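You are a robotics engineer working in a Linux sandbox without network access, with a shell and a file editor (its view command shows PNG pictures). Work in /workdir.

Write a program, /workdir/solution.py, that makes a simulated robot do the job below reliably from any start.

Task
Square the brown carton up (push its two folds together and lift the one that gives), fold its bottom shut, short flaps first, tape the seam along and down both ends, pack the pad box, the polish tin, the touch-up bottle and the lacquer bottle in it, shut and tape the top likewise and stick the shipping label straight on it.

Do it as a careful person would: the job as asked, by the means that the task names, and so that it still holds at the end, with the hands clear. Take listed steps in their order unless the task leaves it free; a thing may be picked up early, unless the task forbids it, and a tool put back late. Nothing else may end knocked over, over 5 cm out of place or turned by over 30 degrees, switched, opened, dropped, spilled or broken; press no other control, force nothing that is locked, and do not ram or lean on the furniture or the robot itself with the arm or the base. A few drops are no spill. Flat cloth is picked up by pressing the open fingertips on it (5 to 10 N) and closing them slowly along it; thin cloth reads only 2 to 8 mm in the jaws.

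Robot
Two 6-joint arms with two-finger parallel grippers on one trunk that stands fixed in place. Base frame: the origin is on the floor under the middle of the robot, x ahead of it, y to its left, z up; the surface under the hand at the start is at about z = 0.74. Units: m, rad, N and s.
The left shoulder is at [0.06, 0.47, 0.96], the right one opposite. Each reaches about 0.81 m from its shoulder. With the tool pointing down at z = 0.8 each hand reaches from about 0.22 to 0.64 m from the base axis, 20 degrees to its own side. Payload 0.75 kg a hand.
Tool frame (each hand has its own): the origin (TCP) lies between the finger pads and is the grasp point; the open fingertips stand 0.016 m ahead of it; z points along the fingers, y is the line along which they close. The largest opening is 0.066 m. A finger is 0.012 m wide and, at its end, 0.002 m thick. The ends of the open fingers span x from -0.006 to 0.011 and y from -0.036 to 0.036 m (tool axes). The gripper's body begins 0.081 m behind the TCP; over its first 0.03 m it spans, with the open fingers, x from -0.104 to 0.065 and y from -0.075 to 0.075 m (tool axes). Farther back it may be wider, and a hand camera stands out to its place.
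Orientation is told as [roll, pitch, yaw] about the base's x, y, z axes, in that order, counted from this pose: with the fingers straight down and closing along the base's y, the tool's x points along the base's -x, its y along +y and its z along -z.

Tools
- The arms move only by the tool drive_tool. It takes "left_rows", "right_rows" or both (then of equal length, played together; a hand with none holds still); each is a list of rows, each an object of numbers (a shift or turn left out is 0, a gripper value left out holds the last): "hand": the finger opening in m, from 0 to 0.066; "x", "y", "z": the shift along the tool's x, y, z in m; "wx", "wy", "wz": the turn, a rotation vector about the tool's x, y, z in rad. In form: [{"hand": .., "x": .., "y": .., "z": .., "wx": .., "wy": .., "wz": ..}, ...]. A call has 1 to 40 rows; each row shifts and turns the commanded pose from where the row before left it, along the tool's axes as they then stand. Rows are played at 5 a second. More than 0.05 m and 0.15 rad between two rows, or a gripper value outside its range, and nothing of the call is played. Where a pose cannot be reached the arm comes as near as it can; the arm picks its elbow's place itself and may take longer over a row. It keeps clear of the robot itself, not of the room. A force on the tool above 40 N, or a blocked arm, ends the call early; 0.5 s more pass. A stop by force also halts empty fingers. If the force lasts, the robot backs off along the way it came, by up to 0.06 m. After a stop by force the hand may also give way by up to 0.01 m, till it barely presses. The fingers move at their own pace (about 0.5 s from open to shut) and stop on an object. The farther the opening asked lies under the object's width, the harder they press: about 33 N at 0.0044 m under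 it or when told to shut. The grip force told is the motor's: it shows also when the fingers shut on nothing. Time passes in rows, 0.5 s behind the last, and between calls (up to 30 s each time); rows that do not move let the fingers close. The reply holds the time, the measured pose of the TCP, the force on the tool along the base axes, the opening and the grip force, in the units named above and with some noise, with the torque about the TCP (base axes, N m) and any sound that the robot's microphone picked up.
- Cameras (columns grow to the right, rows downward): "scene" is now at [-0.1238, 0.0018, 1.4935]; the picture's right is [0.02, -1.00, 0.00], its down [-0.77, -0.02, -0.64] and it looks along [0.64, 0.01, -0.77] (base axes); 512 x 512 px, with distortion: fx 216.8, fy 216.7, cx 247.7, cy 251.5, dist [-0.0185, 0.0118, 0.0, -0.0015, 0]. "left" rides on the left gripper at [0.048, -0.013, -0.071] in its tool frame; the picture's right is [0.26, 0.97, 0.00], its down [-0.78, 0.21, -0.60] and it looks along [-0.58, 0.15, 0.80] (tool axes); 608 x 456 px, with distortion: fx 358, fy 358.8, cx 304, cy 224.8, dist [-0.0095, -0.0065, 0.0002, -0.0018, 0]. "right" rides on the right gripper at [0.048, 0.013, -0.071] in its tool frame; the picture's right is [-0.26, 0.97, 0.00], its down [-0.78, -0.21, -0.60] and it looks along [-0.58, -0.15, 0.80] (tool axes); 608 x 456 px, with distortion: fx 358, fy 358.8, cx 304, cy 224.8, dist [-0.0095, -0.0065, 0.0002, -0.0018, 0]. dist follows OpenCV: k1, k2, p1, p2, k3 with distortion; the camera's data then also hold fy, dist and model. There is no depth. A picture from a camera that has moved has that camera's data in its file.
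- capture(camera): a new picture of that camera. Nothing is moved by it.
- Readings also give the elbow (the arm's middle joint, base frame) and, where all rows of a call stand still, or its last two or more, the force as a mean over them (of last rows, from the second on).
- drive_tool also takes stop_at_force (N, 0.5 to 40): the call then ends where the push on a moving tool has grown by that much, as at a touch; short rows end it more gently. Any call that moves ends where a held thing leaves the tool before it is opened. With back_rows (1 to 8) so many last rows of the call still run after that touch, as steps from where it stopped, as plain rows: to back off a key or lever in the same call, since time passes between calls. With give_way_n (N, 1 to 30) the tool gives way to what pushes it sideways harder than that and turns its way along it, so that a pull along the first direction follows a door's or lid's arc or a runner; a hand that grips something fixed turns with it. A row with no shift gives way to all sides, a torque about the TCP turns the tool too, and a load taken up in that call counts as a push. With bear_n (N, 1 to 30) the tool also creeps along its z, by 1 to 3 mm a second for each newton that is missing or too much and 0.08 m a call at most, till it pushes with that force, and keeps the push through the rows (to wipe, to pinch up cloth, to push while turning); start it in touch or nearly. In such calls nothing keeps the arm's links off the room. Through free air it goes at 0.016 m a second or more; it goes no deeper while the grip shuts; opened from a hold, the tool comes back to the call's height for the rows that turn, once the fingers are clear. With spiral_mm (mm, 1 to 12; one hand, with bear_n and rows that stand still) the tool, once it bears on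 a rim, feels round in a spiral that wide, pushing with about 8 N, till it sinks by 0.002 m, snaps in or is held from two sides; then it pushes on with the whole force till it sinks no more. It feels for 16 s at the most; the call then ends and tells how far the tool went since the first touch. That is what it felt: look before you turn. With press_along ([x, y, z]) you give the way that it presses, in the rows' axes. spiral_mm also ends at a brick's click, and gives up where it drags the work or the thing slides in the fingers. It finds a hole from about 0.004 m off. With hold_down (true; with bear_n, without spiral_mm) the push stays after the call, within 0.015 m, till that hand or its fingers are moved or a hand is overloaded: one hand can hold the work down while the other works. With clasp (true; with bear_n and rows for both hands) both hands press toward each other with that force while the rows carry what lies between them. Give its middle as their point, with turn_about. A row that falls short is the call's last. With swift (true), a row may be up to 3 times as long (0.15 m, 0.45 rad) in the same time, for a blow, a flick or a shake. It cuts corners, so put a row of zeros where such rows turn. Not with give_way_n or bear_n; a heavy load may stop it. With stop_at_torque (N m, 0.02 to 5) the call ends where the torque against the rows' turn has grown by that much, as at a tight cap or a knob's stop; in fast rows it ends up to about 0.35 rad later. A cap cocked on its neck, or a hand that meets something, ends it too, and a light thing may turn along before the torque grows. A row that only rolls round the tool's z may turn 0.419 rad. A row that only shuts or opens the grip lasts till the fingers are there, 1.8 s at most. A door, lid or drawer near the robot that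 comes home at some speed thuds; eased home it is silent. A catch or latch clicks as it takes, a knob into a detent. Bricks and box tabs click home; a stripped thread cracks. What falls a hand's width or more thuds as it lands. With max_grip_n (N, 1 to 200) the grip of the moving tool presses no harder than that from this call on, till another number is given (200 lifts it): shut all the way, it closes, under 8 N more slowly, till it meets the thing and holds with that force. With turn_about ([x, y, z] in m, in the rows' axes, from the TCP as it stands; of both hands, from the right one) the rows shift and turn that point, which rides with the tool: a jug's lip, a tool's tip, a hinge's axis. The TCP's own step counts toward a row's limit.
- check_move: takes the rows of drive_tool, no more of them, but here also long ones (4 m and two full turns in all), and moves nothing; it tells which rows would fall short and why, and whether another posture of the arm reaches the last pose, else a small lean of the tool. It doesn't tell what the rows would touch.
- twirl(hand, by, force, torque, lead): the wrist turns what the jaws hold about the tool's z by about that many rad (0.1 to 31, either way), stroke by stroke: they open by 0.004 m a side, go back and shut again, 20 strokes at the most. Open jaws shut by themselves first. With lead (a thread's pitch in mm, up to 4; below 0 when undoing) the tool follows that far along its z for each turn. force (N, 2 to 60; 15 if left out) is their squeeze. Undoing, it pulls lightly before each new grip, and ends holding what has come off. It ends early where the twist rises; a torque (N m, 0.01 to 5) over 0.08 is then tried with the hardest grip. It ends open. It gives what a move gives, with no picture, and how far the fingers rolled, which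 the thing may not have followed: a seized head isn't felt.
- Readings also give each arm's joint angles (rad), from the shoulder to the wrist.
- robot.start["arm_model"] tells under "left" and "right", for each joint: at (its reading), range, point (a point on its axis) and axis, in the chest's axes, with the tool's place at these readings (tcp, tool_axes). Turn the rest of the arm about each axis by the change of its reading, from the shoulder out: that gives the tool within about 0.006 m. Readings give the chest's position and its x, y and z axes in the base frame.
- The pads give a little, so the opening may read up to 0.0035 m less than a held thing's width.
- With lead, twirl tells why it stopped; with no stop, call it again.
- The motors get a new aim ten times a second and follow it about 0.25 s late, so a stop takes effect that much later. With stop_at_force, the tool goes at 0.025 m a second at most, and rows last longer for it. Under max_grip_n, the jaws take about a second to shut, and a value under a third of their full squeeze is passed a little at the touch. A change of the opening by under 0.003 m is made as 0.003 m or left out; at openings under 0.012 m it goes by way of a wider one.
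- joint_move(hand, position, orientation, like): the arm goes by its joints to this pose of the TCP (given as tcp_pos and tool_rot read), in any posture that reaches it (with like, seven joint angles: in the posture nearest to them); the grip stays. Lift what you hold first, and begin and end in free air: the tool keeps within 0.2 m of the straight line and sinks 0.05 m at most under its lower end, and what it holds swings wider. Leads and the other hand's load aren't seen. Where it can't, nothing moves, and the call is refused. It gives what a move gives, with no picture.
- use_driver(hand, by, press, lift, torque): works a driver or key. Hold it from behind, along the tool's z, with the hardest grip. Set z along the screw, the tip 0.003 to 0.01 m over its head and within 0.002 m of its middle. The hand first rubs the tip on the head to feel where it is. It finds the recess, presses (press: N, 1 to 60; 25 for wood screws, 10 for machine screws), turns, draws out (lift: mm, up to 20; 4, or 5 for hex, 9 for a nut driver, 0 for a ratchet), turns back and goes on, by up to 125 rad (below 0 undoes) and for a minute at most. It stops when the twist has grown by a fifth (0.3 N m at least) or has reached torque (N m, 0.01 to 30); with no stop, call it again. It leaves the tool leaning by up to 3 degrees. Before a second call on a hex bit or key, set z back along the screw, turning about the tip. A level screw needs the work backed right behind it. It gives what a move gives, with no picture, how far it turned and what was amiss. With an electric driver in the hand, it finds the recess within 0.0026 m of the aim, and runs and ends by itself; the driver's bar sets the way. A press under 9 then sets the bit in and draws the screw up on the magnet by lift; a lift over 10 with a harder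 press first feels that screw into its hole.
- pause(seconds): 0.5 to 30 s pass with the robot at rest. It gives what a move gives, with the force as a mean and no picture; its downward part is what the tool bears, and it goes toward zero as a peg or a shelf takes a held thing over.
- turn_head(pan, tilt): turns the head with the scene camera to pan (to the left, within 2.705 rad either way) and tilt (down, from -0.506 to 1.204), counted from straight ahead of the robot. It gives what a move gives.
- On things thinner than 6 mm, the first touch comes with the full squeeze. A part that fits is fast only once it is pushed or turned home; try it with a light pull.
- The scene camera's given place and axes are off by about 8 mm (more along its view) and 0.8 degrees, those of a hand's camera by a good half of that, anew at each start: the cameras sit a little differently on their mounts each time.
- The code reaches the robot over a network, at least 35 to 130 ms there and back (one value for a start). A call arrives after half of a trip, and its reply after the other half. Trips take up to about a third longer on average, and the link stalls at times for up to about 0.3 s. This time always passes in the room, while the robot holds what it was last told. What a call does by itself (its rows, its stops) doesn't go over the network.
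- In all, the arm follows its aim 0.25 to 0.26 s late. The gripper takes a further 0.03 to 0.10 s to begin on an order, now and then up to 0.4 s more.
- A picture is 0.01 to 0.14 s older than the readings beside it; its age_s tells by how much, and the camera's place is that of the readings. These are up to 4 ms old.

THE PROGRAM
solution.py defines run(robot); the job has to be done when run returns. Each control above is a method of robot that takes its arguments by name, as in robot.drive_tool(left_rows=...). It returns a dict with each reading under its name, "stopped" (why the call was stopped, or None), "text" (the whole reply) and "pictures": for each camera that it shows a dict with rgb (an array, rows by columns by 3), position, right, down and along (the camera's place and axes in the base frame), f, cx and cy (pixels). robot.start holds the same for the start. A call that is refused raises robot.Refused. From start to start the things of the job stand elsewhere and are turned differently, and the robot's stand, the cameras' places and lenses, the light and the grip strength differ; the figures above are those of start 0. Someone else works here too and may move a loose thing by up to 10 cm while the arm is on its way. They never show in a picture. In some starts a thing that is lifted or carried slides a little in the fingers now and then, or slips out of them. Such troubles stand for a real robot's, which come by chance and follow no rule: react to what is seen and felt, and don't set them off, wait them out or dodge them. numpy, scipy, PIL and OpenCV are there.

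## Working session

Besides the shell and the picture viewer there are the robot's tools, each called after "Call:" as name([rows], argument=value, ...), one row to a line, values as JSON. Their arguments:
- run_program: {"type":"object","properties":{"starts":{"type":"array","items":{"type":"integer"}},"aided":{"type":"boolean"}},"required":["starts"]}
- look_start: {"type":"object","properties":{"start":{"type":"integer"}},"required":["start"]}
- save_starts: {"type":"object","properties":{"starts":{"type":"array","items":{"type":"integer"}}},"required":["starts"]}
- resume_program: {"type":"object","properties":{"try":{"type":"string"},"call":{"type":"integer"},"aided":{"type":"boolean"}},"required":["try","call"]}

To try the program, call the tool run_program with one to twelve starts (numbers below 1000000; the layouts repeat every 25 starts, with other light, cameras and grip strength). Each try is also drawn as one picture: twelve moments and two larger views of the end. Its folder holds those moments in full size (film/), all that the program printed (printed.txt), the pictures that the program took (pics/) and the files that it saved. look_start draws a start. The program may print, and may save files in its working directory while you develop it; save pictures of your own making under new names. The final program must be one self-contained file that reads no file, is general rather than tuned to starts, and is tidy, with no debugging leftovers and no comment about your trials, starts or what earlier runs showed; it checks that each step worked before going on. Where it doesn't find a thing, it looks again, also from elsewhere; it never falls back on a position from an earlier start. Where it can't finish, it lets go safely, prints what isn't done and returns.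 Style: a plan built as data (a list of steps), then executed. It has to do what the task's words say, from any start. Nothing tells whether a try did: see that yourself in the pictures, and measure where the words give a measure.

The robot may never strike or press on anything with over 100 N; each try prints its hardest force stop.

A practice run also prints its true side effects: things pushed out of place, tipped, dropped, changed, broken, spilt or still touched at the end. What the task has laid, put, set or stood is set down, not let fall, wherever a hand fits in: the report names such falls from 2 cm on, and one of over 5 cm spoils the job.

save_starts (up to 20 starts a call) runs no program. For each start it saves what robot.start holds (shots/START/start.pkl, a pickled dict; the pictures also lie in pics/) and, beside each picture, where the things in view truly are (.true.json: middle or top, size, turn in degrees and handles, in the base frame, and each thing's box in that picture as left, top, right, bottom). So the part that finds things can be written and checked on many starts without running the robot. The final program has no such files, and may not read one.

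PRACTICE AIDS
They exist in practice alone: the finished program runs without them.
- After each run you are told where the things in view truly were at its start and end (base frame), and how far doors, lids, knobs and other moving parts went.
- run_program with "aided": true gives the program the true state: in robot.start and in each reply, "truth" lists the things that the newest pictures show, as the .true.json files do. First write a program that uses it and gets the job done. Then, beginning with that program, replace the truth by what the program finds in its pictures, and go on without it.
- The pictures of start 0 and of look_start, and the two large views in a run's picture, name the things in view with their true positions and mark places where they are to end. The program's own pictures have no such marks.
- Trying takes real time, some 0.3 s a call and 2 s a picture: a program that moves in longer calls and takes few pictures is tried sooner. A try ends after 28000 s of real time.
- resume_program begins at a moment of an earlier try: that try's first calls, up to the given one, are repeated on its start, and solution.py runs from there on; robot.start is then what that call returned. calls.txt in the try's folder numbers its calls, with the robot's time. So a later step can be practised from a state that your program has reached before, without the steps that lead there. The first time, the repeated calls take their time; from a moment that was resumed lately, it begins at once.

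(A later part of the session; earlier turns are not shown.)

Call:
run_program(starts=[3,8,10,21,4,6,12,14,15,19,20,23], aided=true)

```text
start 3: the program ran to its end; ended at 1790 s after 928 calls; force stops 0; side effects: none; picture: runs/084_start3/film.png
truly, at the start (base frame, m): brown carton middle [0.418, 0.171, 0.742], turned -76.0 degrees; pad box middle [0.621, 0.196, 0.754], turned -136.0 degrees; brown carton inside top [0.374, 0.161, 0.813], turned -76.0 degrees; polish tin middle [0.641, -0.115, 0.753], turned -149.0 degrees; touch-up bottle middle [0.629, 0.121, 0.777], turned 172.0 degrees; lacquer bottle middle [0.724, 0.237, 0.777], turned 172.0 degrees; shipping label middle [0.603, 0.339, 0.815], turned -78.0 degrees; brown carton back bottom flap middle [0.367, 0.015, 0.751], turned to 0.0 degrees (shut 90.0, open 0.0); brown carton back wall middle [0.451, 0.035, 0.751], turned to 178.0 degrees (shut 90.0, open 0.0); brown carton front bottom flap middle [0.334, 0.151, 0.742], turned to 0.0 degrees (shut 90.0, open 0.0); brown carton back top flap middle [0.535, 0.056, 0.751], turned to 0.0 degrees (shut 90.0, open 0.0); brown carton left bottom flap middle [0.331, 0.181, 0.748], turned to 0.0 degrees (shut 90.0, open 0.0); brown carton left wall middle [0.411, 0.201, 0.748], turned to 2.0 degrees (shut 90.0, open 0.0); red tape gun middle [0.432, 0.528, 0.769], turned -3.0 degrees; brown carton left top flap middle [0.491, 0.22, 0.748], turned to 0.0 degrees (shut 90.0, open 0.0); brown carton front top flap middle [0.502, 0.192, 0.742], turned to 0.0 degrees (shut 90.0, open 0.0)
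truly, at the end (base frame, m): brown carton middle [0.433, -0.075, 0.792], turned -91.0 degrees; shipping label middle [0.382, -0.076, 0.845], turned 179.0 degrees; red tape gun middle [0.438, 0.527, 0.769], turned -3.0 degrees; brown carton right top flap middle [0.359, -0.142, 0.839], turned to 90.1 degrees (shut 90.0, open 0.0); brown carton right wall middle [0.359, -0.177, 0.792], turned to 88.0 degrees (shut 90.0, open 0.0); brown carton back top flap middle [0.325, -0.077, 0.843], turned to 90.3 degrees (shut 90.0, open 0.0); brown carton front top flap middle [0.397, -0.074, 0.843], turned to 90.3 degrees (shut 90.0, open 0.0); brown carton back wall middle [0.289, -0.076, 0.792], turned to 92.0 degrees (shut 90.0, open 0.0)
truly, parts that move: brown carton back bottom flap turns from 90 (shut) to 0 (open) degrees: 0 at the start, -69.3 to 90.4 on the way, 90 at the end; brown carton back wall turns from 90 (shut) to 0 (open) degrees: 178 at the start, 45 to 178 on the way, 92 at the end; brown carton front bottom flap turns from 90 (shut) to 0 (open) degrees: 0 at the start, -68.9 to 90.3 on the way, 90 at the end; brown carton back top flap turns from 90 (shut) to 0 (open) degrees: 0 at the start, -78.8 to 90.4 on the way, 90.3 at the end; brown carton left bottom flap turns from 90 (shut) to 0 (open) degrees: 0 at the start, 0 to 148.7 on the way, 89.7 at the end; brown carton left wall turns from 90 (shut) to 0 (open) degrees: 2 at the start, 2 to 135 on the way, 88 at the end; brown carton left top flap turns from 90 (shut) to 0 (open) degrees: 0 at the start, 0 to 148.4 on the way, 90 at the end; brown carton front top flap turns from 90 (shut) to 0 (open) degrees: 0 at the start, -87.4 to 90.4 on the way, 90.3 at the end
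done

start 8: the program ran to its end; ended at 1006 s after 583 calls; force stops 0; side effects: none; picture: runs/084_start8/film.png
truly, at the start (base frame, m): brown carton middle [0.363, 0.145, 0.742], turned -90.0 degrees; pad box middle [0.485, -0.175, 0.754], turned -108.0 degrees; brown carton inside top [0.318, 0.145, 0.813], turned -90.0 degrees; polish tin middle [0.621, -0.092, 0.753], turned -137.0 degrees; touch-up bottle middle [0.55, -0.187, 0.777], turned -20.0 degrees; lacquer bottle middle [0.66, 0.127, 0.777], turned 110.0 degrees; shipping label middle [0.576, 0.24, 0.815], turned -90.0 degrees; brown carton left bottom flap middle [0.281, 0.175, 0.748], turned to 0.0 degrees (shut 90.0, open 0.0); brown carton left wall middle [0.363, 0.175, 0.748], turned to 2.0 degrees (shut 90.0, open 0.0); brown carton front bottom flap middle [0.277, 0.145, 0.742], turned to 0.0 degrees (shut 90.0, open 0.0); brown carton left top flap middle [0.445, 0.175, 0.748], turned to 0.0 degrees (shut 90.0, open 0.0); brown carton front top flap middle [0.449, 0.145, 0.742], turned to 0.0 degrees (shut 90.0, open 0.0); brown carton back bottom flap middle [0.277, 0.005, 0.751], turned to 0.0 degrees (shut 90.0, open 0.0); brown carton back wall middle [0.363, 0.005, 0.751], turned to 178.0 degrees (shut 90.0, open 0.0); brown carton back top flap middle [0.449, 0.005, 0.751], turned to 0.0 degrees (shut 90.0, open 0.0); red tape gun middle [0.407, 0.384, 0.769], turned 2.0 degrees
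truly, at the end (base frame, m): brown carton middle [0.313, 0.06, 0.861], turned -149.0 degrees; pad box middle [0.495, -0.496, 0.754], turned 178.0 degrees; brown carton inside top [0.349, -0.002, 0.906], turned -149.0 degrees; polish tin middle [0.492, -0.62, 0.753], turned -110.0 degrees; touch-up bottle middle [0.404, -0.558, 0.777], turned -63.0 degrees; lacquer bottle middle [0.404, -0.678, 0.777], turned -25.0 degrees; shipping label middle [0.576, 0.24, 0.815], turned -90.0 degrees; brown carton front bottom flap middle [0.301, 0.08, 0.939], turned to -40.7 degrees (shut 90.0, open 0.0); brown carton right bottom flap middle [0.269, -0.05, 0.944], turned to 0.0 degrees (shut 90.0, open 0.0); brown carton back bottom flap middle [0.405, -0.065, 0.946], turned to -18.8 degrees (shut 90.0, open 0.0); brown carton left bottom flap middle [0.444, 0.054, 0.944], turned to 0.0 degrees (shut 90.0, open 0.0); brown carton right wall middle [0.269, -0.05, 0.861], turned to 96.6 degrees (shut 90.0, open 0.0); brown carton back wall middle [0.4, -0.055, 0.861], turned to 83.4 degrees (shut 90.0, open 0.0); brown carton left wall middle [0.444, 0.054, 0.861], turned to 96.6 degrees (shut 90.0, open 0.0); brown carton right top flap middle [0.269, -0.049, 0.779], turned to 0.0 degrees (shut 90.0, open 0.0); brown carton front top flap middle [0.313, 0.06, 0.775], turned to -0.2 degrees (shut 90.0, open 0.0)
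truly, parts that move: brown carton left bottom flap turns from 90 (shut) to 0 (open) degrees: 0 at the start, 0 to 0 on the way, 0 at the end; brown carton left wall turns from 90 (shut) to 0 (open) degrees: 2 at the start, 2 to 135 on the way, 96.6 at the end; brown carton front bottom flap turns from 90 (shut) to 0 (open) degrees: 0 at the start, -90.2 to 0.3 on the way, -40.7 at the end; brown carton left top flap turns from 90 (shut) to 0 (open) degrees: 0 at the start, 0 to 0.3 on the way, 0.3 at the end; brown carton front top flap turns from 90 (shut) to 0 (open) degrees: 0 at the start, -1.5 to 0.1 on the way, -0.2 at the end; brown carton back bottom flap turns from 90 (shut) to 0 (open) degrees: 0 at the start, -38.9 to 0 on the way, -18.8 at the end; brown carton back wall turns from 90 (shut) to 0 (open) degrees: 178 at the start, 45 to 178 on the way, 83.4 at the end; brown carton back top flap turns from 90 (shut) to 0 (open) degrees: 0 at the start, 0 to 18.3 on the way, 6.5 at the end
Trying to set the goods aside: the pad box is not where it was.
Trying to fold the bottom's short flaps: the left hand cannot reach.
Trying to fold the bottom's short flaps: the left hand cannot reach.
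Trying to fold the bottom's short flaps: the left hand cannot reach.
Trying to fold the bottom's short flaps: the left hand cannot reach.
Not done: fold the bottom's short flaps

start 10: the program ran to its end; ended at 933 s after 542 calls; force stops 0; side effects: kit clear was dropped, not set down; lacquer bottle was let fall 7 cm into its place; picture: runs/084_start10/film.png
truly, at the start (base frame, m): pad box middle [0.396, -0.124, 0.754], turned 180.0 degrees; brown carton inside top [0.318, 0.145, 0.813], turned -90.0 degrees; polish tin middle [0.572, 0.136, 0.753], turned -1.0 degrees; touch-up bottle middle [0.575, -0.301, 0.777], turned 51.0 degrees; lacquer bottle middle [0.537, -0.132, 0.777], turned -23.0 degrees; shipping label middle [0.576, 0.24, 0.815], turned -90.0 degrees; brown carton back wall middle [0.363, 0.005, 0.751], turned to 178.0 degrees (shut 90.0, open 0.0); brown carton back bottom flap middle [0.277, 0.005, 0.751], turned to 0.0 degrees (shut 90.0, open 0.0); brown carton back top flap middle [0.449, 0.005, 0.751], turned to 0.0 degrees (shut 90.0, open 0.0); brown carton front bottom flap middle [0.277, 0.145, 0.742], turned to 0.0 degrees (shut 90.0, open 0.0); brown carton left wall middle [0.363, 0.175, 0.748], turned to 2.0 degrees (shut 90.0, open 0.0); brown carton front top flap middle [0.449, 0.145, 0.742], turned to 0.0 degrees (shut 90.0, open 0.0); brown carton left bottom flap middle [0.281, 0.175, 0.748], turned to 0.0 degrees (shut 90.0, open 0.0); brown carton left top flap middle [0.445, 0.175, 0.748], turned to 0.0 degrees (shut 90.0, open 0.0)
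truly, at the end (base frame, m): brown carton middle [0.363, 0.145, 0.742], turned -90.0 degrees; pad box middle [0.496, -0.492, 0.754], turned 18.0 degrees; brown carton inside top [0.318, 0.145, 0.813], turned -90.0 degrees; polish tin middle [0.572, 0.136, 0.753], turned -1.0 degrees; touch-up bottle middle [0.406, -0.551, 0.777], turned -74.0 degrees; lacquer bottle middle [0.625, -0.281, 0.755], turned 56.0 degrees; shipping label middle [0.576, 0.24, 0.815], turned -90.0 degrees; brown carton left bottom flap middle [0.281, 0.175, 0.748], turned to 0.0 degrees (shut 90.0, open 0.0); brown carton front bottom flap middle [0.277, 0.145, 0.742], turned to 0.0 degrees (shut 90.0, open 0.0); brown carton back bottom flap middle [0.277, 0.005, 0.751], turned to 0.0 degrees (shut 90.0, open 0.0); brown carton left wall middle [0.363, 0.175, 0.748], turned to 2.0 degrees (shut 90.0, open 0.0); brown carton back wall middle [0.363, 0.005, 0.751], turned to 178.0 degrees (shut 90.0, open 0.0); brown carton left top flap middle [0.445, 0.175, 0.748], turned to 0.0 degrees (shut 90.0, open 0.0); brown carton back top flap middle [0.449, 0.005, 0.751], turned to 0.0 degrees (shut 90.0, open 0.0); brown carton right top flap middle [0.445, -0.025, 0.744], turned to -0.0 degrees (shut 90.0, open 0.0); red tape gun middle [0.407, 0.384, 0.769], turned 2.0 degrees
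truly, parts that move: brown carton back wall turns from 90 (shut) to 0 (open) degrees: 178 at the start, 178 to 178 on the way, 178 at the end; brown carton back bottom flap turns from 90 (shut) to 0 (open) degrees: 0 at the start, 0 to 0 on the way, 0 at the end; brown carton back top flap turns from 90 (shut) to 0 (open) degrees: 0 at the start, 0 to 0 on the way, 0 at the end; brown carton front bottom flap turns from 90 (shut) to 0 (open) degrees: 0 at the start, 0 to 0 on the way, 0 at the end; brown carton left wall turns from 90 (shut) to 0 (open) degrees: 2 at the start, 2 to 2 on the way, 2 at the end; brown carton front top flap turns from 90 (shut) to 0 (open) degrees: 0 at the start, 0 to 0 on the way, 0 at the end; brown carton left bottom flap turns from 90 (shut) to 0 (open) degrees: 0 at the start, 0 to 0 on the way, 0 at the end; brown carton left top flap turns from 90 (shut) to 0 (open) degrees: 0 at the start, 0 to 0 on the way, 0 at the end
Trying to set the goods aside: stopped in row 1 (right hand): the held thing left the tool; the commanded pose is now the measured one.
Trying to set the goods aside: stopped in row 8 (right hand): the held thing left the tool; the commanded pose is now the measured one.
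Trying to set the goods aside: the lacquer bottle is not to be seen.
Trying to set the goods aside: the lacquer bottle is not to be seen.
Trying to set the goods aside: the lacquer bottle is not to be seen.
Not done: set the goods aside

start 21: the program ran to its end; ended at 1654 s after 853 calls; force stops 0; side effects: none; picture: runs/084_start21/film.png
truly, at the start (base frame, m): pad box middle [0.331, -0.162, 0.754], turned 88.0 degrees; brown carton inside top [0.286, 0.135, 0.813], turned -61.0 degrees; polish tin middle [0.447, -0.301, 0.753], turned 80.0 degrees; touch-up bottle middle [0.513, -0.299, 0.777], turned 173.0 degrees; lacquer bottle middle [0.594, 0.05, 0.777], turned 121.0 degrees; shipping label middle [0.572, 0.223, 0.815], turned -82.0 degrees; brown carton right bottom flap middle [0.335, -0.032, 0.744], turned to -0.0 degrees (shut 90.0, open 0.0); brown carton left wall middle [0.31, 0.183, 0.748], turned to 2.0 degrees (shut 90.0, open 0.0); brown carton back bottom flap middle [0.317, -0.007, 0.751], turned to 0.0 degrees (shut 90.0, open 0.0); brown carton left bottom flap middle [0.238, 0.144, 0.748], turned to 0.0 degrees (shut 90.0, open 0.0); brown carton left top flap middle [0.383, 0.223, 0.748], turned to 0.0 degrees (shut 90.0, open 0.0); brown carton front bottom flap middle [0.249, 0.115, 0.742], turned to 0.0 degrees (shut 90.0, open 0.0); brown carton right wall middle [0.407, 0.008, 0.744], turned to 2.0 degrees (shut 90.0, open 0.0); brown carton front top flap middle [0.401, 0.198, 0.742], turned to 0.0 degrees (shut 90.0, open 0.0); brown carton back wall middle [0.392, 0.034, 0.751], turned to 178.0 degrees (shut 90.0, open 0.0); brown carton back top flap middle [0.468, 0.076, 0.751], turned to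 0.0 degrees (shut 90.0, open 0.0)
truly, at the end (base frame, m): brown carton middle [0.435, -0.069, 0.792], turned -92.0 degrees; shipping label middle [0.385, -0.07, 0.845], turned 178.0 degrees; red tape gun middle [0.414, 0.389, 0.769], turned 6.0 degrees; brown carton right top flap middle [0.36, -0.135, 0.839], turned to 90.0 degrees (shut 90.0, open 0.0); brown carton right wall middle [0.359, -0.171, 0.792], turned to 87.5 degrees (shut 90.0, open 0.0); brown carton back top flap middle [0.327, -0.07, 0.843], turned to 90.2 degrees (shut 90.0, open 0.0); brown carton front top flap middle [0.4, -0.067, 0.843], turned to 90.3 degrees (shut 90.0, open 0.0); brown carton back wall middle [0.292, -0.069, 0.792], turned to 92.5 degrees (shut 90.0, open 0.0)
truly, parts that move: brown carton right bottom flap turns from 90 (shut) to 0 (open) degrees: -0 at the start, -0 to 148.6 on the way, 89.7 at the end; brown carton left wall turns from 90 (shut) to 0 (open) degrees: 2 at the start, 2 to 135 on the way, 87.5 at the end; brown carton back bottom flap turns from 90 (shut) to 0 (open) degrees: 0 at the start, -78.1 to 90.4 on the way, 90 at the end; brown carton left bottom flap turns from 90 (shut) to 0 (open) degrees: 0 at the start, 0 to 149.6 on the way, 89.7 at the end; brown carton left top flap turns from 90 (shut) to 0 (open) degrees: 0 at the start, 0 to 148.7 on the way, 90 at the end; brown carton front bottom flap turns from 90 (shut) to 0 (open) degrees: 0 at the start, -77.7 to 90.4 on the way, 90 at the end; brown carton right wall turns from 90 (shut) to 0 (open) degrees: 2 at the start, 2 to 135 on the way, 87.5 at the end; brown carton front top flap turns from 90 (shut) to 0 (open) degrees: 0 at the start, -89.4 to 90.4 on the way, 90.3 at the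 end
done

start 4: the program ran to its end; ended at 1682 s after 887 calls; force stops 0; side effects: none; picture: runs/084_start4/film.png
truly, at the start (base frame, m): brown carton middle [0.421, 0.178, 0.742], turned -88.0 degrees; pad box middle [0.663, 0.112, 0.754], turned 16.0 degrees; brown carton inside top [0.376, 0.176, 0.813], turned -88.0 degrees; polish tin middle [0.466, -0.13, 0.753], turned 111.0 degrees; touch-up bottle middle [0.584, -0.066, 0.777], turned 57.0 degrees; lacquer bottle middle [0.611, -0.224, 0.777], turned -180.0 degrees; shipping label middle [0.643, 0.222, 0.815], turned -72.0 degrees; brown carton left bottom flap middle [0.337, 0.205, 0.748], turned to 0.0 degrees (shut 90.0, open 0.0); brown carton left wall middle [0.42, 0.208, 0.748], turned to 2.0 degrees (shut 90.0, open 0.0); brown carton front bottom flap middle [0.335, 0.174, 0.742], turned to 0.0 degrees (shut 90.0, open 0.0); brown carton right bottom flap middle [0.345, 0.005, 0.744], turned to -0.0 degrees (shut 90.0, open 0.0); brown carton back bottom flap middle [0.34, 0.035, 0.751], turned to 0.0 degrees (shut 90.0, open 0.0); brown carton right wall middle [0.427, 0.008, 0.744], turned to 2.0 degrees (shut 90.0, open 0.0); brown carton left top flap middle [0.502, 0.211, 0.748], turned to 0.0 degrees (shut 90.0, open 0.0); brown carton back wall middle [0.426, 0.038, 0.751], turned to 178.0 degrees (shut 90.0, open 0.0); brown carton front top flap middle [0.507, 0.181, 0.742], turned to 0.0 degrees (shut 90.0, open 0.0)
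truly, at the end (base frame, m): brown carton middle [0.431, -0.067, 0.792], turned -92.0 degrees; shipping label middle [0.38, -0.07, 0.845], turned 178.0 degrees; red tape gun middle [0.432, 0.41, 0.769], turned -5.0 degrees; brown carton right top flap middle [0.356, -0.133, 0.839], turned to 90.1 degrees (shut 90.0, open 0.0); brown carton right wall middle [0.355, -0.168, 0.792], turned to 88.1 degrees (shut 90.0, open 0.0); brown carton back top flap middle [0.323, -0.068, 0.843], turned to 90.3 degrees (shut 90.0, open 0.0); brown carton front top flap middle [0.395, -0.066, 0.843], turned to 90.3 degrees (shut 90.0, open 0.0); brown carton back wall middle [0.287, -0.067, 0.792], turned to 91.9 degrees (shut 90.0, open 0.0)
truly, parts that move: brown carton left bottom flap turns from 90 (shut) to 0 (open) degrees: 0 at the start, 0 to 148.6 on the way, 89.7 at the end; brown carton left wall turns from 90 (shut) to 0 (open) degrees: 2 at the start, 2 to 135 on the way, 88.1 at the end; brown carton front bottom flap turns from 90 (shut) to 0 (open) degrees: 0 at the start, -70.6 to 90.3 on the way, 90 at the end; brown carton right bottom flap turns from 90 (shut) to 0 (open) degrees: -0 at the start, -0 to 146.6 on the way, 89.7 at the end; brown carton back bottom flap turns from 90 (shut) to 0 (open) degrees: 0 at the start, -78.6 to 90.4 on the way, 90 at the end; brown carton right wall turns from 90 (shut) to 0 (open) degrees: 2 at the start, 2 to 135 on the way, 88.1 at the end; brown carton left top flap turns from 90 (shut) to 0 (open) degrees: 0 at the start, 0 to 148.2 on the way, 90 at the end; brown carton back wall turns from 90 (shut) to 0 (open) degrees: 178 at the start, 45 to 178 on the way, 91.9 at the end
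done

start 6: the program ran to its end; ended at 1630 s after 848 calls; force stops 0; side effects: none; picture: runs/084_start6/film.png
truly, at the start (base frame, m): brown carton middle [0.295, 0.073, 0.742], turned -77.0 degrees; pad box middle [0.577, -0.075, 0.754], turned -78.0 degrees; brown carton inside top [0.252, 0.062, 0.813], turned -77.0 degrees; polish tin middle [0.518, -0.169, 0.753], turned 170.0 degrees; touch-up bottle middle [0.585, -0.263, 0.777], turned -125.0 degrees; lacquer bottle middle [0.496, -0.049, 0.777], turned -3.0 degrees; shipping label middle [0.537, 0.104, 0.815], turned -78.0 degrees; brown carton back wall middle [0.328, -0.063, 0.751], turned to 178.0 degrees (shut 90.0, open 0.0); brown carton left top flap middle [0.369, 0.121, 0.748], turned to 0.0 degrees (shut 90.0, open 0.0); brown carton left wall middle [0.288, 0.102, 0.748], turned to 2.0 degrees (shut 90.0, open 0.0); brown carton back top flap middle [0.412, -0.043, 0.751], turned to 0.0 degrees (shut 90.0, open 0.0); brown carton front top flap middle [0.379, 0.093, 0.742], turned to 0.0 degrees (shut 90.0, open 0.0); brown carton back bottom flap middle [0.244, -0.083, 0.751], turned to 0.0 degrees (shut 90.0, open 0.0); brown carton left bottom flap middle [0.208, 0.083, 0.748], turned to 0.0 degrees (shut 90.0, open 0.0); brown carton front bottom flap middle [0.211, 0.053, 0.742], turned to 0.0 degrees (shut 90.0, open 0.0); label feeder middle [0.574, 0.111, 0.777], turned -78.0 degrees
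truly, at the end (base frame, m): brown carton middle [0.434, -0.145, 0.792], turned -93.0 degrees; shipping label middle [0.385, -0.146, 0.845], turned 177.0 degrees; brown carton right top flap middle [0.358, -0.21, 0.839], turned to 90.3 degrees (shut 90.0, open 0.0); brown carton right wall middle [0.358, -0.246, 0.792], turned to 87.8 degrees (shut 90.0, open 0.0); brown carton back top flap middle [0.326, -0.145, 0.843], turned to 90.3 degrees (shut 90.0, open 0.0); brown carton front top flap middle [0.399, -0.144, 0.843], turned to 90.3 degrees (shut 90.0, open 0.0); brown carton back wall middle [0.291, -0.143, 0.792], turned to 92.2 degrees (shut 90.0, open 0.0); red tape gun middle [0.529, 0.345, 0.769], turned -6.0 degrees; brown carton left top flap middle [0.367, -0.078, 0.839], turned to 90.0 degrees (shut 90.0, open 0.0)
truly, parts that move: brown carton back wall turns from 90 (shut) to 0 (open) degrees: 178 at the start, 45 to 178 on the way, 92.2 at the end; brown carton left top flap turns from 90 (shut) to 0 (open) degrees: 0 at the start, 0 to 148.5 on the way, 90 at the end; brown carton left wall turns from 90 (shut) to 0 (open) degrees: 2 at the start, 2 to 135 on the way, 87.8 at the end; brown carton back top flap turns from 90 (shut) to 0 (open) degrees: 0 at the start, -86.5 to 90.3 on the way, 90.3 at the end; brown carton front top flap turns from 90 (shut) to 0 (open) degrees: 0 at the start, -88.8 to 90.4 on the way, 90.3 at the end; brown carton back bottom flap turns from 90 (shut) to 0 (open) degrees: 0 at the start, -81.9 to 90.4 on the way, 90 at the end; brown carton left bottom flap turns from 90 (shut) to 0 (open) degrees: 0 at the start, 0 to 149 on the way, 89.7 at the end; brown carton front bottom flap turns from 90 (shut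) to 0 (open) degrees: 0 at the start, -76.5 to 90.3 on the way, 90 at the end
done

start 12: the program ran to its end; ended at 1774 s after 892 calls; force stops 0; side effects: none; picture: runs/084_start12/film.png
truly, at the start (base frame, m): pad box middle [0.559, -0.085, 0.754], turned 87.0 degrees; brown carton inside top [0.286, 0.036, 0.813], turned -86.0 degrees; polish tin middle [0.44, -0.283, 0.753], turned 48.0 degrees; touch-up bottle middle [0.603, -0.197, 0.777], turned -90.0 degrees; lacquer bottle middle [0.538, -0.289, 0.777], turned -31.0 degrees; shipping label middle [0.618, 0.186, 0.815], turned -90.0 degrees; brown carton left wall middle [0.329, 0.068, 0.748], turned to 2.0 degrees (shut 90.0, open 0.0); brown carton left top flap middle [0.411, 0.074, 0.748], turned to 0.0 degrees (shut 90.0, open 0.0); brown carton left bottom flap middle [0.247, 0.063, 0.748], turned to 0.0 degrees (shut 90.0, open 0.0); brown carton front top flap middle [0.417, 0.044, 0.742], turned to 0.0 degrees (shut 90.0, open 0.0); brown carton front bottom flap middle [0.245, 0.033, 0.742], turned to 0.0 degrees (shut 90.0, open 0.0); brown carton back wall middle [0.34, -0.101, 0.751], turned to 178.0 degrees (shut 90.0, open 0.0); red tape gun middle [0.424, 0.304, 0.769], turned 4.0 degrees; brown carton back top flap middle [0.426, -0.096, 0.751], turned to 0.0 degrees (shut 90.0, open 0.0); brown carton back bottom flap middle [0.253, -0.107, 0.751], turned to 0.0 degrees (shut 90.0, open 0.0); label feeder middle [0.656, 0.186, 0.777], turned -90.0 degrees
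truly, at the end (base frame, m): brown carton middle [0.43, -0.078, 0.792], turned -92.0 degrees; shipping label middle [0.379, -0.078, 0.845], turned 178.0 degrees; red tape gun middle [0.423, 0.298, 0.769], turned 4.0 degrees; brown carton right top flap middle [0.354, -0.143, 0.839], turned to 90.0 degrees (shut 90.0, open 0.0); brown carton right wall middle [0.354, -0.178, 0.792], turned to 88.3 degrees (shut 90.0, open 0.0); brown carton back top flap middle [0.322, -0.077, 0.843], turned to 90.3 degrees (shut 90.0, open 0.0); brown carton front top flap middle [0.394, -0.076, 0.843], turned to 90.3 degrees (shut 90.0, open 0.0); brown carton back wall middle [0.286, -0.075, 0.792], turned to 91.7 degrees (shut 90.0, open 0.0)
truly, parts that move: brown carton left wall turns from 90 (shut) to 0 (open) degrees: 2 at the start, 2 to 135 on the way, 88.3 at the end; brown carton left top flap turns from 90 (shut) to 0 (open) degrees: 0 at the start, 0 to 148.7 on the way, 90 at the end; brown carton left bottom flap turns from 90 (shut) to 0 (open) degrees: 0 at the start, 0 to 149.1 on the way, 89.7 at the end; brown carton front top flap turns from 90 (shut) to 0 (open) degrees: 0 at the start, -83.8 to 90.4 on the way, 90.3 at the end; brown carton front bottom flap turns from 90 (shut) to 0 (open) degrees: 0 at the start, -70.7 to 90.4 on the way, 90 at the end; brown carton back wall turns from 90 (shut) to 0 (open) degrees: 178 at the start, 45 to 178 on the way, 91.7 at the end; brown carton back top flap turns from 90 (shut) to 0 (open) degrees: 0 at the start, -83.4 to 90.3 on the way, 90.3 at the end; brown carton back bottom flap turns from 90 (shut) to 0 (open) degrees: 0 at the start, -78.7 to 90.4 on the way, 90 at the end
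Trying to set the goods aside: the polish tin is not where it was.
Trying to set the goods aside: the pad box is not where it was.
done

start 14: the program ran to its end; ended at 1729 s after 911 calls; force stops 0; side effects: none; picture: runs/084_start14/film.png
truly, at the start (base frame, m): pad box middle [0.493, -0.342, 0.754], turned 94.0 degrees; brown carton inside top [0.318, 0.095, 0.813], turned -90.0 degrees; polish tin middle [0.573, -0.108, 0.753], turned 43.0 degrees; touch-up bottle middle [0.609, -0.276, 0.777], turned -2.0 degrees; lacquer bottle middle [0.422, -0.246, 0.777], turned 0.0 degrees; shipping label middle [0.576, 0.19, 0.815], turned -90.0 degrees; brown carton left wall middle [0.363, 0.125, 0.748], turned to 2.0 degrees (shut 90.0, open 0.0); brown carton left top flap middle [0.445, 0.125, 0.748], turned to 0.0 degrees (shut 90.0, open 0.0); brown carton front top flap middle [0.449, 0.095, 0.742], turned to 0.0 degrees (shut 90.0, open 0.0); brown carton left bottom flap middle [0.281, 0.125, 0.748], turned to 0.0 degrees (shut 90.0, open 0.0); brown carton front bottom flap middle [0.277, 0.095, 0.742], turned to 0.0 degrees (shut 90.0, open 0.0); red tape gun middle [0.406, 0.334, 0.769], turned 2.0 degrees; brown carton back wall middle [0.363, -0.045, 0.751], turned to 178.0 degrees (shut 90.0, open 0.0); brown carton back top flap middle [0.449, -0.045, 0.751], turned to 0.0 degrees (shut 90.0, open 0.0); label feeder middle [0.614, 0.19, 0.777], turned -90.0 degrees; brown carton back bottom flap middle [0.277, -0.045, 0.751], turned to 0.0 degrees (shut 90.0, open 0.0)
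truly, at the end (base frame, m): brown carton middle [0.433, -0.074, 0.792], turned -91.0 degrees; shipping label middle [0.381, -0.074, 0.845], turned 179.0 degrees; red tape gun middle [0.419, 0.333, 0.769], turned 1.0 degrees; brown carton right top flap middle [0.36, -0.14, 0.839], turned to 90.4 degrees (shut 90.0, open 0.0); brown carton right wall middle [0.359, -0.176, 0.792], turned to 89.6 degrees (shut 90.0, open 0.0); brown carton back top flap middle [0.325, -0.074, 0.843], turned to 90.3 degrees (shut 90.0, open 0.0); brown carton front top flap middle [0.397, -0.074, 0.843], turned to 90.3 degrees (shut 90.0, open 0.0); brown carton back wall middle [0.289, -0.073, 0.792], turned to 90.4 degrees (shut 90.0, open 0.0)
truly, parts that move: brown carton left wall turns from 90 (shut) to 0 (open) degrees: 2 at the start, 2 to 135 on the way, 89.6 at the end; brown carton left top flap turns from 90 (shut) to 0 (open) degrees: 0 at the start, 0 to 149.3 on the way, 90.4 at the end; brown carton front top flap turns from 90 (shut) to 0 (open) degrees: 0 at the start, -81.5 to 90.4 on the way, 90.3 at the end; brown carton left bottom flap turns from 90 (shut) to 0 (open) degrees: 0 at the start, 0 to 149.2 on the way, 89.7 at the end; brown carton front bottom flap turns from 90 (shut) to 0 (open) degrees: 0 at the start, -72.9 to 90.4 on the way, 90 at the end; brown carton back wall turns from 90 (shut) to 0 (open) degrees: 178 at the start, 45 to 178 on the way, 90.4 at the end; brown carton back top flap turns from 90 (shut) to 0 (open) degrees: 0 at the start, -83.6 to 90.4 on the way, 90.3 at the end; brown carton back bottom flap turns from 90 (shut) to 0 (open) degrees: 0 at the start, -77.9 to 90.4 on the way, 90 at the end
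Trying to square the carton up: the fold does not give.
Trying to square the carton up: the fold does not give.
done

start 15: the program ran to its end; ended at 916 s after 517 calls; force stops 0; side effects: none; picture: runs/084_start15/film.png
truly, at the start (base frame, m): brown carton middle [0.413, 0.122, 0.742], turned -91.0 degrees; pad box middle [0.618, -0.121, 0.754], turned -173.0 degrees; brown carton inside top [0.368, 0.123, 0.813], turned -91.0 degrees; polish tin middle [0.655, -0.19, 0.753], turned 7.0 degrees; touch-up bottle middle [0.573, 0.024, 0.777], turned -15.0 degrees; lacquer bottle middle [0.484, -0.183, 0.777], turned 155.0 degrees; shipping label middle [0.626, 0.24, 0.815], turned -90.0 degrees; brown carton left bottom flap middle [0.331, 0.154, 0.748], turned to 0.0 degrees (shut 90.0, open 0.0); brown carton front bottom flap middle [0.326, 0.124, 0.742], turned to 0.0 degrees (shut 90.0, open 0.0); brown carton left wall middle [0.413, 0.153, 0.748], turned to 2.0 degrees (shut 90.0, open 0.0); brown carton back bottom flap middle [0.325, -0.016, 0.751], turned to 0.0 degrees (shut 90.0, open 0.0); brown carton left top flap middle [0.496, 0.152, 0.748], turned to 0.0 degrees (shut 90.0, open 0.0); brown carton back wall middle [0.411, -0.017, 0.751], turned to 178.0 degrees (shut 90.0, open 0.0); brown carton front top flap middle [0.499, 0.121, 0.742], turned to 0.0 degrees (shut 90.0, open 0.0); brown carton back top flap middle [0.497, -0.018, 0.751], turned to 0.0 degrees (shut 90.0, open 0.0); red tape gun middle [0.457, 0.384, 0.769], turned 2.0 degrees
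truly, at the end (base frame, m): brown carton middle [0.41, 0.124, 0.742], turned -89.0 degrees; pad box middle [0.618, -0.121, 0.754], turned -173.0 degrees; brown carton inside top [0.366, 0.124, 0.814], turned -89.0 degrees; polish tin middle [0.655, -0.19, 0.753], turned 7.0 degrees; touch-up bottle middle [0.573, 0.024, 0.777], turned -15.0 degrees; lacquer bottle middle [0.574, -0.197, 0.755], turned 145.0 degrees; shipping label middle [0.626, 0.24, 0.815], turned -90.0 degrees; red tape gun middle [0.457, 0.384, 0.769], turned 2.0 degrees
truly, parts that move: brown carton left bottom flap turns from 90 (shut) to 0 (open) degrees: 0 at the start, 0 to 0 on the way, 0 at the end; brown carton front bottom flap turns from 90 (shut) to 0 (open) degrees: 0 at the start, 0 to 0.1 on the way, 0.1 at the end; brown carton left wall turns from 90 (shut) to 0 (open) degrees: 2 at the start, 2 to 2 on the way, 2 at the end; brown carton back bottom flap turns from 90 (shut) to 0 (open) degrees: 0 at the start, 0 to 0 on the way, 0 at the end; brown carton left top flap turns from 90 (shut) to 0 (open) degrees: 0 at the start, 0 to 0 on the way, 0 at the end; brown carton back wall turns from 90 (shut) to 0 (open) degrees: 178 at the start, 178 to 178 on the way, 178 at the end; brown carton front top flap turns from 90 (shut) to 0 (open) degrees: 0 at the start, 0 to 0.1 on the way, 0.1 at the end; brown carton back top flap turns from 90 (shut) to 0 (open) degrees: 0 at the start, 0 to 0.6 on the way, 0.6 at the end
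Trying to set the goods aside: stopped in row 4 (right hand): the held thing left the tool; the commanded pose is now the measured one.
Trying to set the goods aside: the lacquer bottle is not to be seen.
Trying to set the goods aside: the lacquer bottle is not to be seen.
Trying to set the goods aside: the lacquer bottle is not to be seen.
Trying to set the goods aside: a hand fell short.
Not done: set the goods aside

start 19: the program ran to its end; ended at 1707 s after 887 calls; force stops 0; side effects: none; picture: runs/084_start19/film.png
truly, at the start (base frame, m): brown carton middle [0.412, 0.171, 0.742], turned -104.0 degrees; pad box middle [0.531, -0.108, 0.754], turned 66.0 degrees; brown carton inside top [0.369, 0.182, 0.813], turned -104.0 degrees; polish tin middle [0.602, -0.242, 0.753], turned 9.0 degrees; touch-up bottle middle [0.604, 0.163, 0.777], turned 23.0 degrees; lacquer bottle middle [0.601, -0.126, 0.777], turned -151.0 degrees; shipping label middle [0.644, 0.273, 0.815], turned -83.0 degrees; brown carton left bottom flap middle [0.339, 0.22, 0.748], turned to 0.0 degrees (shut 90.0, open 0.0); brown carton left wall middle [0.419, 0.2, 0.748], turned to 2.0 degrees (shut 90.0, open 0.0); brown carton front bottom flap middle [0.328, 0.192, 0.742], turned to 0.0 degrees (shut 90.0, open 0.0); brown carton left top flap middle [0.5, 0.181, 0.748], turned to 0.0 degrees (shut 90.0, open 0.0); brown carton front top flap middle [0.496, 0.151, 0.742], turned to 0.0 degrees (shut 90.0, open 0.0); brown carton back bottom flap middle [0.295, 0.056, 0.751], turned to 0.0 degrees (shut 90.0, open 0.0); red tape gun middle [0.441, 0.413, 0.769], turned 6.0 degrees; brown carton back wall middle [0.379, 0.035, 0.751], turned to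 178.0 degrees (shut 90.0, open 0.0); brown carton back top flap middle [0.463, 0.015, 0.751], turned to 0.0 degrees (shut 90.0, open 0.0)
truly, at the end (base frame, m): brown carton middle [0.43, -0.076, 0.792], turned -92.0 degrees; shipping label middle [0.379, -0.075, 0.845], turned 179.0 degrees; red tape gun middle [0.446, 0.411, 0.769], turned 6.0 degrees; brown carton right top flap middle [0.355, -0.142, 0.839], turned to 90.0 degrees (shut 90.0, open 0.0); brown carton right wall middle [0.355, -0.178, 0.792], turned to 87.7 degrees (shut 90.0, open 0.0); brown carton back top flap middle [0.322, -0.078, 0.843], turned to 90.3 degrees (shut 90.0, open 0.0); brown carton front top flap middle [0.394, -0.074, 0.843], turned to 90.3 degrees (shut 90.0, open 0.0); brown carton back wall middle [0.286, -0.077, 0.792], turned to 92.3 degrees (shut 90.0, open 0.0)
truly, parts that move: brown carton left bottom flap turns from 90 (shut) to 0 (open) degrees: 0 at the start, 0 to 149.6 on the way, 89.7 at the end; brown carton left wall turns from 90 (shut) to 0 (open) degrees: 2 at the start, 2 to 135 on the way, 87.7 at the end; brown carton front bottom flap turns from 90 (shut) to 0 (open) degrees: 0 at the start, -75 to 90.3 on the way, 90 at the end; brown carton left top flap turns from 90 (shut) to 0 (open) degrees: 0 at the start, 0 to 148.8 on the way, 90 at the end; brown carton front top flap turns from 90 (shut) to 0 (open) degrees: 0 at the start, -85.6 to 90.4 on the way, 90.3 at the end; brown carton back bottom flap turns from 90 (shut) to 0 (open) degrees: 0 at the start, -70.8 to 90.4 on the way, 90 at the end; brown carton back wall turns from 90 (shut) to 0 (open) degrees: 178 at the start, 45 to 178 on the way, 92.3 at the end; brown carton back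 top flap turns from 90 (shut) to 0 (open) degrees: 0 at the start, -86.5 to 90.3 on the way, 90.3 at the end
done

start 20: the program ran to its end; ended at 340 s after 216 calls; force stops 0; side effects: none; picture: runs/084_start20/film.png
truly, at the start (base frame, m): brown carton middle [0.348, 0.066, 0.742], turned -105.0 degrees; pad box middle [0.548, -0.104, 0.754], turned -172.0 degrees; brown carton inside top [0.305, 0.078, 0.813], turned -105.0 degrees; polish tin middle [0.479, -0.303, 0.753], turned 114.0 degrees; touch-up bottle middle [0.511, 0.033, 0.777], turned 138.0 degrees; lacquer bottle middle [0.511, -0.182, 0.777], turned -91.0 degrees; shipping label middle [0.55, 0.231, 0.815], turned -91.0 degrees; brown carton back wall middle [0.312, -0.069, 0.751], turned to 178.0 degrees (shut 90.0, open 0.0); brown carton back top flap middle [0.396, -0.091, 0.751], turned to 0.0 degrees (shut 90.0, open 0.0); brown carton left bottom flap middle [0.276, 0.116, 0.748], turned to 0.0 degrees (shut 90.0, open 0.0); brown carton left wall middle [0.356, 0.096, 0.748], turned to 2.0 degrees (shut 90.0, open 0.0); brown carton front bottom flap middle [0.264, 0.088, 0.742], turned to 0.0 degrees (shut 90.0, open 0.0); brown carton back bottom flap middle [0.229, -0.047, 0.751], turned to 0.0 degrees (shut 90.0, open 0.0); brown carton left top flap middle [0.435, 0.075, 0.748], turned to 0.0 degrees (shut 90.0, open 0.0); brown carton front top flap middle [0.431, 0.044, 0.742], turned to 0.0 degrees (shut 90.0, open 0.0); red tape gun middle [0.431, 0.381, 0.769], turned -1.0 degrees
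truly, at the end (base frame, m): brown carton middle [0.348, 0.066, 0.742], turned -105.0 degrees; pad box middle [0.548, -0.104, 0.754], turned -172.0 degrees; brown carton inside top [0.305, 0.078, 0.813], turned -105.0 degrees; polish tin middle [0.497, -0.499, 0.753], turned 16.0 degrees; touch-up bottle middle [0.511, 0.033, 0.777], turned 138.0 degrees; lacquer bottle middle [0.511, -0.182, 0.777], turned -91.0 degrees; shipping label middle [0.55, 0.231, 0.815], turned -91.0 degrees; brown carton back top flap middle [0.396, -0.091, 0.751], turned to 0.0 degrees (shut 90.0, open 0.0); brown carton back wall middle [0.312, -0.069, 0.751], turned to 178.0 degrees (shut 90.0, open 0.0); brown carton front top flap middle [0.431, 0.044, 0.742], turned to 0.0 degrees (shut 90.0, open 0.0); brown carton left top flap middle [0.435, 0.075, 0.748], turned to 0.0 degrees (shut 90.0, open 0.0); brown carton back bottom flap middle [0.229, -0.047, 0.751], turned to 0.0 degrees (shut 90.0, open 0.0); red tape gun middle [0.431, 0.381, 0.769], turned -1.0 degrees; brown carton left wall middle [0.356, 0.096, 0.748], turned to 2.0 degrees (shut 90.0, open 0.0); carton leaflet middle [0.813, 0.012, 0.873], turned -88.0 degrees; brown carton front bottom flap middle [0.264, 0.088, 0.742], turned to 0.0 degrees (shut 90.0, open 0.0)
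truly, parts that move: brown carton back wall turns from 90 (shut) to 0 (open) degrees: 178 at the start, 178 to 178 on the way, 178 at the end; brown carton back top flap turns from 90 (shut) to 0 (open) degrees: 0 at the start, 0 to 0 on the way, 0 at the end; brown carton left bottom flap turns from 90 (shut) to 0 (open) degrees: 0 at the start, 0 to 0 on the way, 0 at the end; brown carton left wall turns from 90 (shut) to 0 (open) degrees: 2 at the start, 2 to 2 on the way, 2 at the end; brown carton front bottom flap turns from 90 (shut) to 0 (open) degrees: 0 at the start, 0 to 0 on the way, 0 at the end; brown carton back bottom flap turns from 90 (shut) to 0 (open) degrees: 0 at the start, 0 to 0 on the way, 0 at the end; brown carton left top flap turns from 90 (shut) to 0 (open) degrees: 0 at the start, 0 to 0 on the way, 0 at the end; brown carton front top flap turns from 90 (shut) to 0 (open) degrees: 0 at the start, 0 to 0 on the way, 0 at the end
Trying to set the goods aside: the polish tin is not where it was.
Trying to set the goods aside: the lacquer bottle is not where it was.
Trying to set the goods aside: the lacquer bottle is not where it was.
Trying to set the goods aside: the lacquer bottle is not where it was.
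Trying to set the goods aside: the lacquer bottle is not where it was.
Not done: set the goods aside

start 23: the program ran to its end; ended at 1816 s after 907 calls; force stops 0; side effects: none; picture: runs/084_start23/film.png
truly, at the start (base frame, m): brown carton middle [0.363, 0.145, 0.742], turned -90.0 degrees; pad box middle [0.547, -0.221, 0.754], turned 161.0 degrees; brown carton inside top [0.318, 0.145, 0.813], turned -90.0 degrees; polish tin middle [0.553, 0.079, 0.753], turned 136.0 degrees; touch-up bottle middle [0.422, -0.2, 0.777], turned 52.0 degrees; lacquer bottle middle [0.517, -0.046, 0.777], turned -15.0 degrees; shipping label middle [0.576, 0.24, 0.815], turned -90.0 degrees; brown carton back wall middle [0.363, 0.005, 0.751], turned to 178.0 degrees (shut 90.0, open 0.0); brown carton back bottom flap middle [0.277, 0.005, 0.751], turned to 0.0 degrees (shut 90.0, open 0.0); brown carton left bottom flap middle [0.28, 0.175, 0.748], turned to 0.0 degrees (shut 90.0, open 0.0); brown carton left wall middle [0.363, 0.175, 0.748], turned to 2.0 degrees (shut 90.0, open 0.0); brown carton back top flap middle [0.449, 0.005, 0.751], turned to 0.0 degrees (shut 90.0, open 0.0); brown carton front bottom flap middle [0.277, 0.145, 0.742], turned to 0.0 degrees (shut 90.0, open 0.0); brown carton left top flap middle [0.445, 0.175, 0.748], turned to 0.0 degrees (shut 90.0, open 0.0); brown carton front top flap middle [0.449, 0.145, 0.742], turned to 0.0 degrees (shut 90.0, open 0.0); red tape gun middle [0.406, 0.384, 0.769], turned 2.0 degrees
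truly, at the end (base frame, m): brown carton middle [0.436, -0.067, 0.792], turned -92.0 degrees; shipping label middle [0.39, -0.067, 0.845], turned 179.0 degrees; red tape gun middle [0.413, 0.382, 0.769], turned 1.0 degrees; brown carton right top flap middle [0.361, -0.133, 0.839], turned to 90.5 degrees (shut 90.0, open 0.0); brown carton right wall middle [0.361, -0.169, 0.792], turned to 88.2 degrees (shut 90.0, open 0.0); brown carton back top flap middle [0.328, -0.068, 0.843], turned to 90.3 degrees (shut 90.0, open 0.0); brown carton front top flap middle [0.4, -0.066, 0.843], turned to 90.4 degrees (shut 90.0, open 0.0); brown carton back wall middle [0.292, -0.067, 0.792], turned to 91.8 degrees (shut 90.0, open 0.0)
truly, parts that move: brown carton back wall turns from 90 (shut) to 0 (open) degrees: 178 at the start, 45 to 178 on the way, 91.8 at the end; brown carton back bottom flap turns from 90 (shut) to 0 (open) degrees: 0 at the start, -80.3 to 90.4 on the way, 90 at the end; brown carton left bottom flap turns from 90 (shut) to 0 (open) degrees: 0 at the start, 0 to 149.7 on the way, 89.7 at the end; brown carton left wall turns from 90 (shut) to 0 (open) degrees: 2 at the start, 2 to 135 on the way, 88.2 at the end; brown carton back top flap turns from 90 (shut) to 0 (open) degrees: 0 at the start, -84.4 to 90.4 on the way, 90.3 at the end; brown carton front bottom flap turns from 90 (shut) to 0 (open) degrees: 0 at the start, -71.3 to 90.3 on the way, 90 at the end; brown carton left top flap turns from 90 (shut) to 0 (open) degrees: 0 at the start, 0 to 148.9 on the way, 91 at the end; brown carton front top flap turns from 90 (shut) to 0 (open) degrees: 0 at the start, -87.2 to 90.5 on the way, 90.4 at the end
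Trying to pack the polish tin: a hand fell short.
done
```

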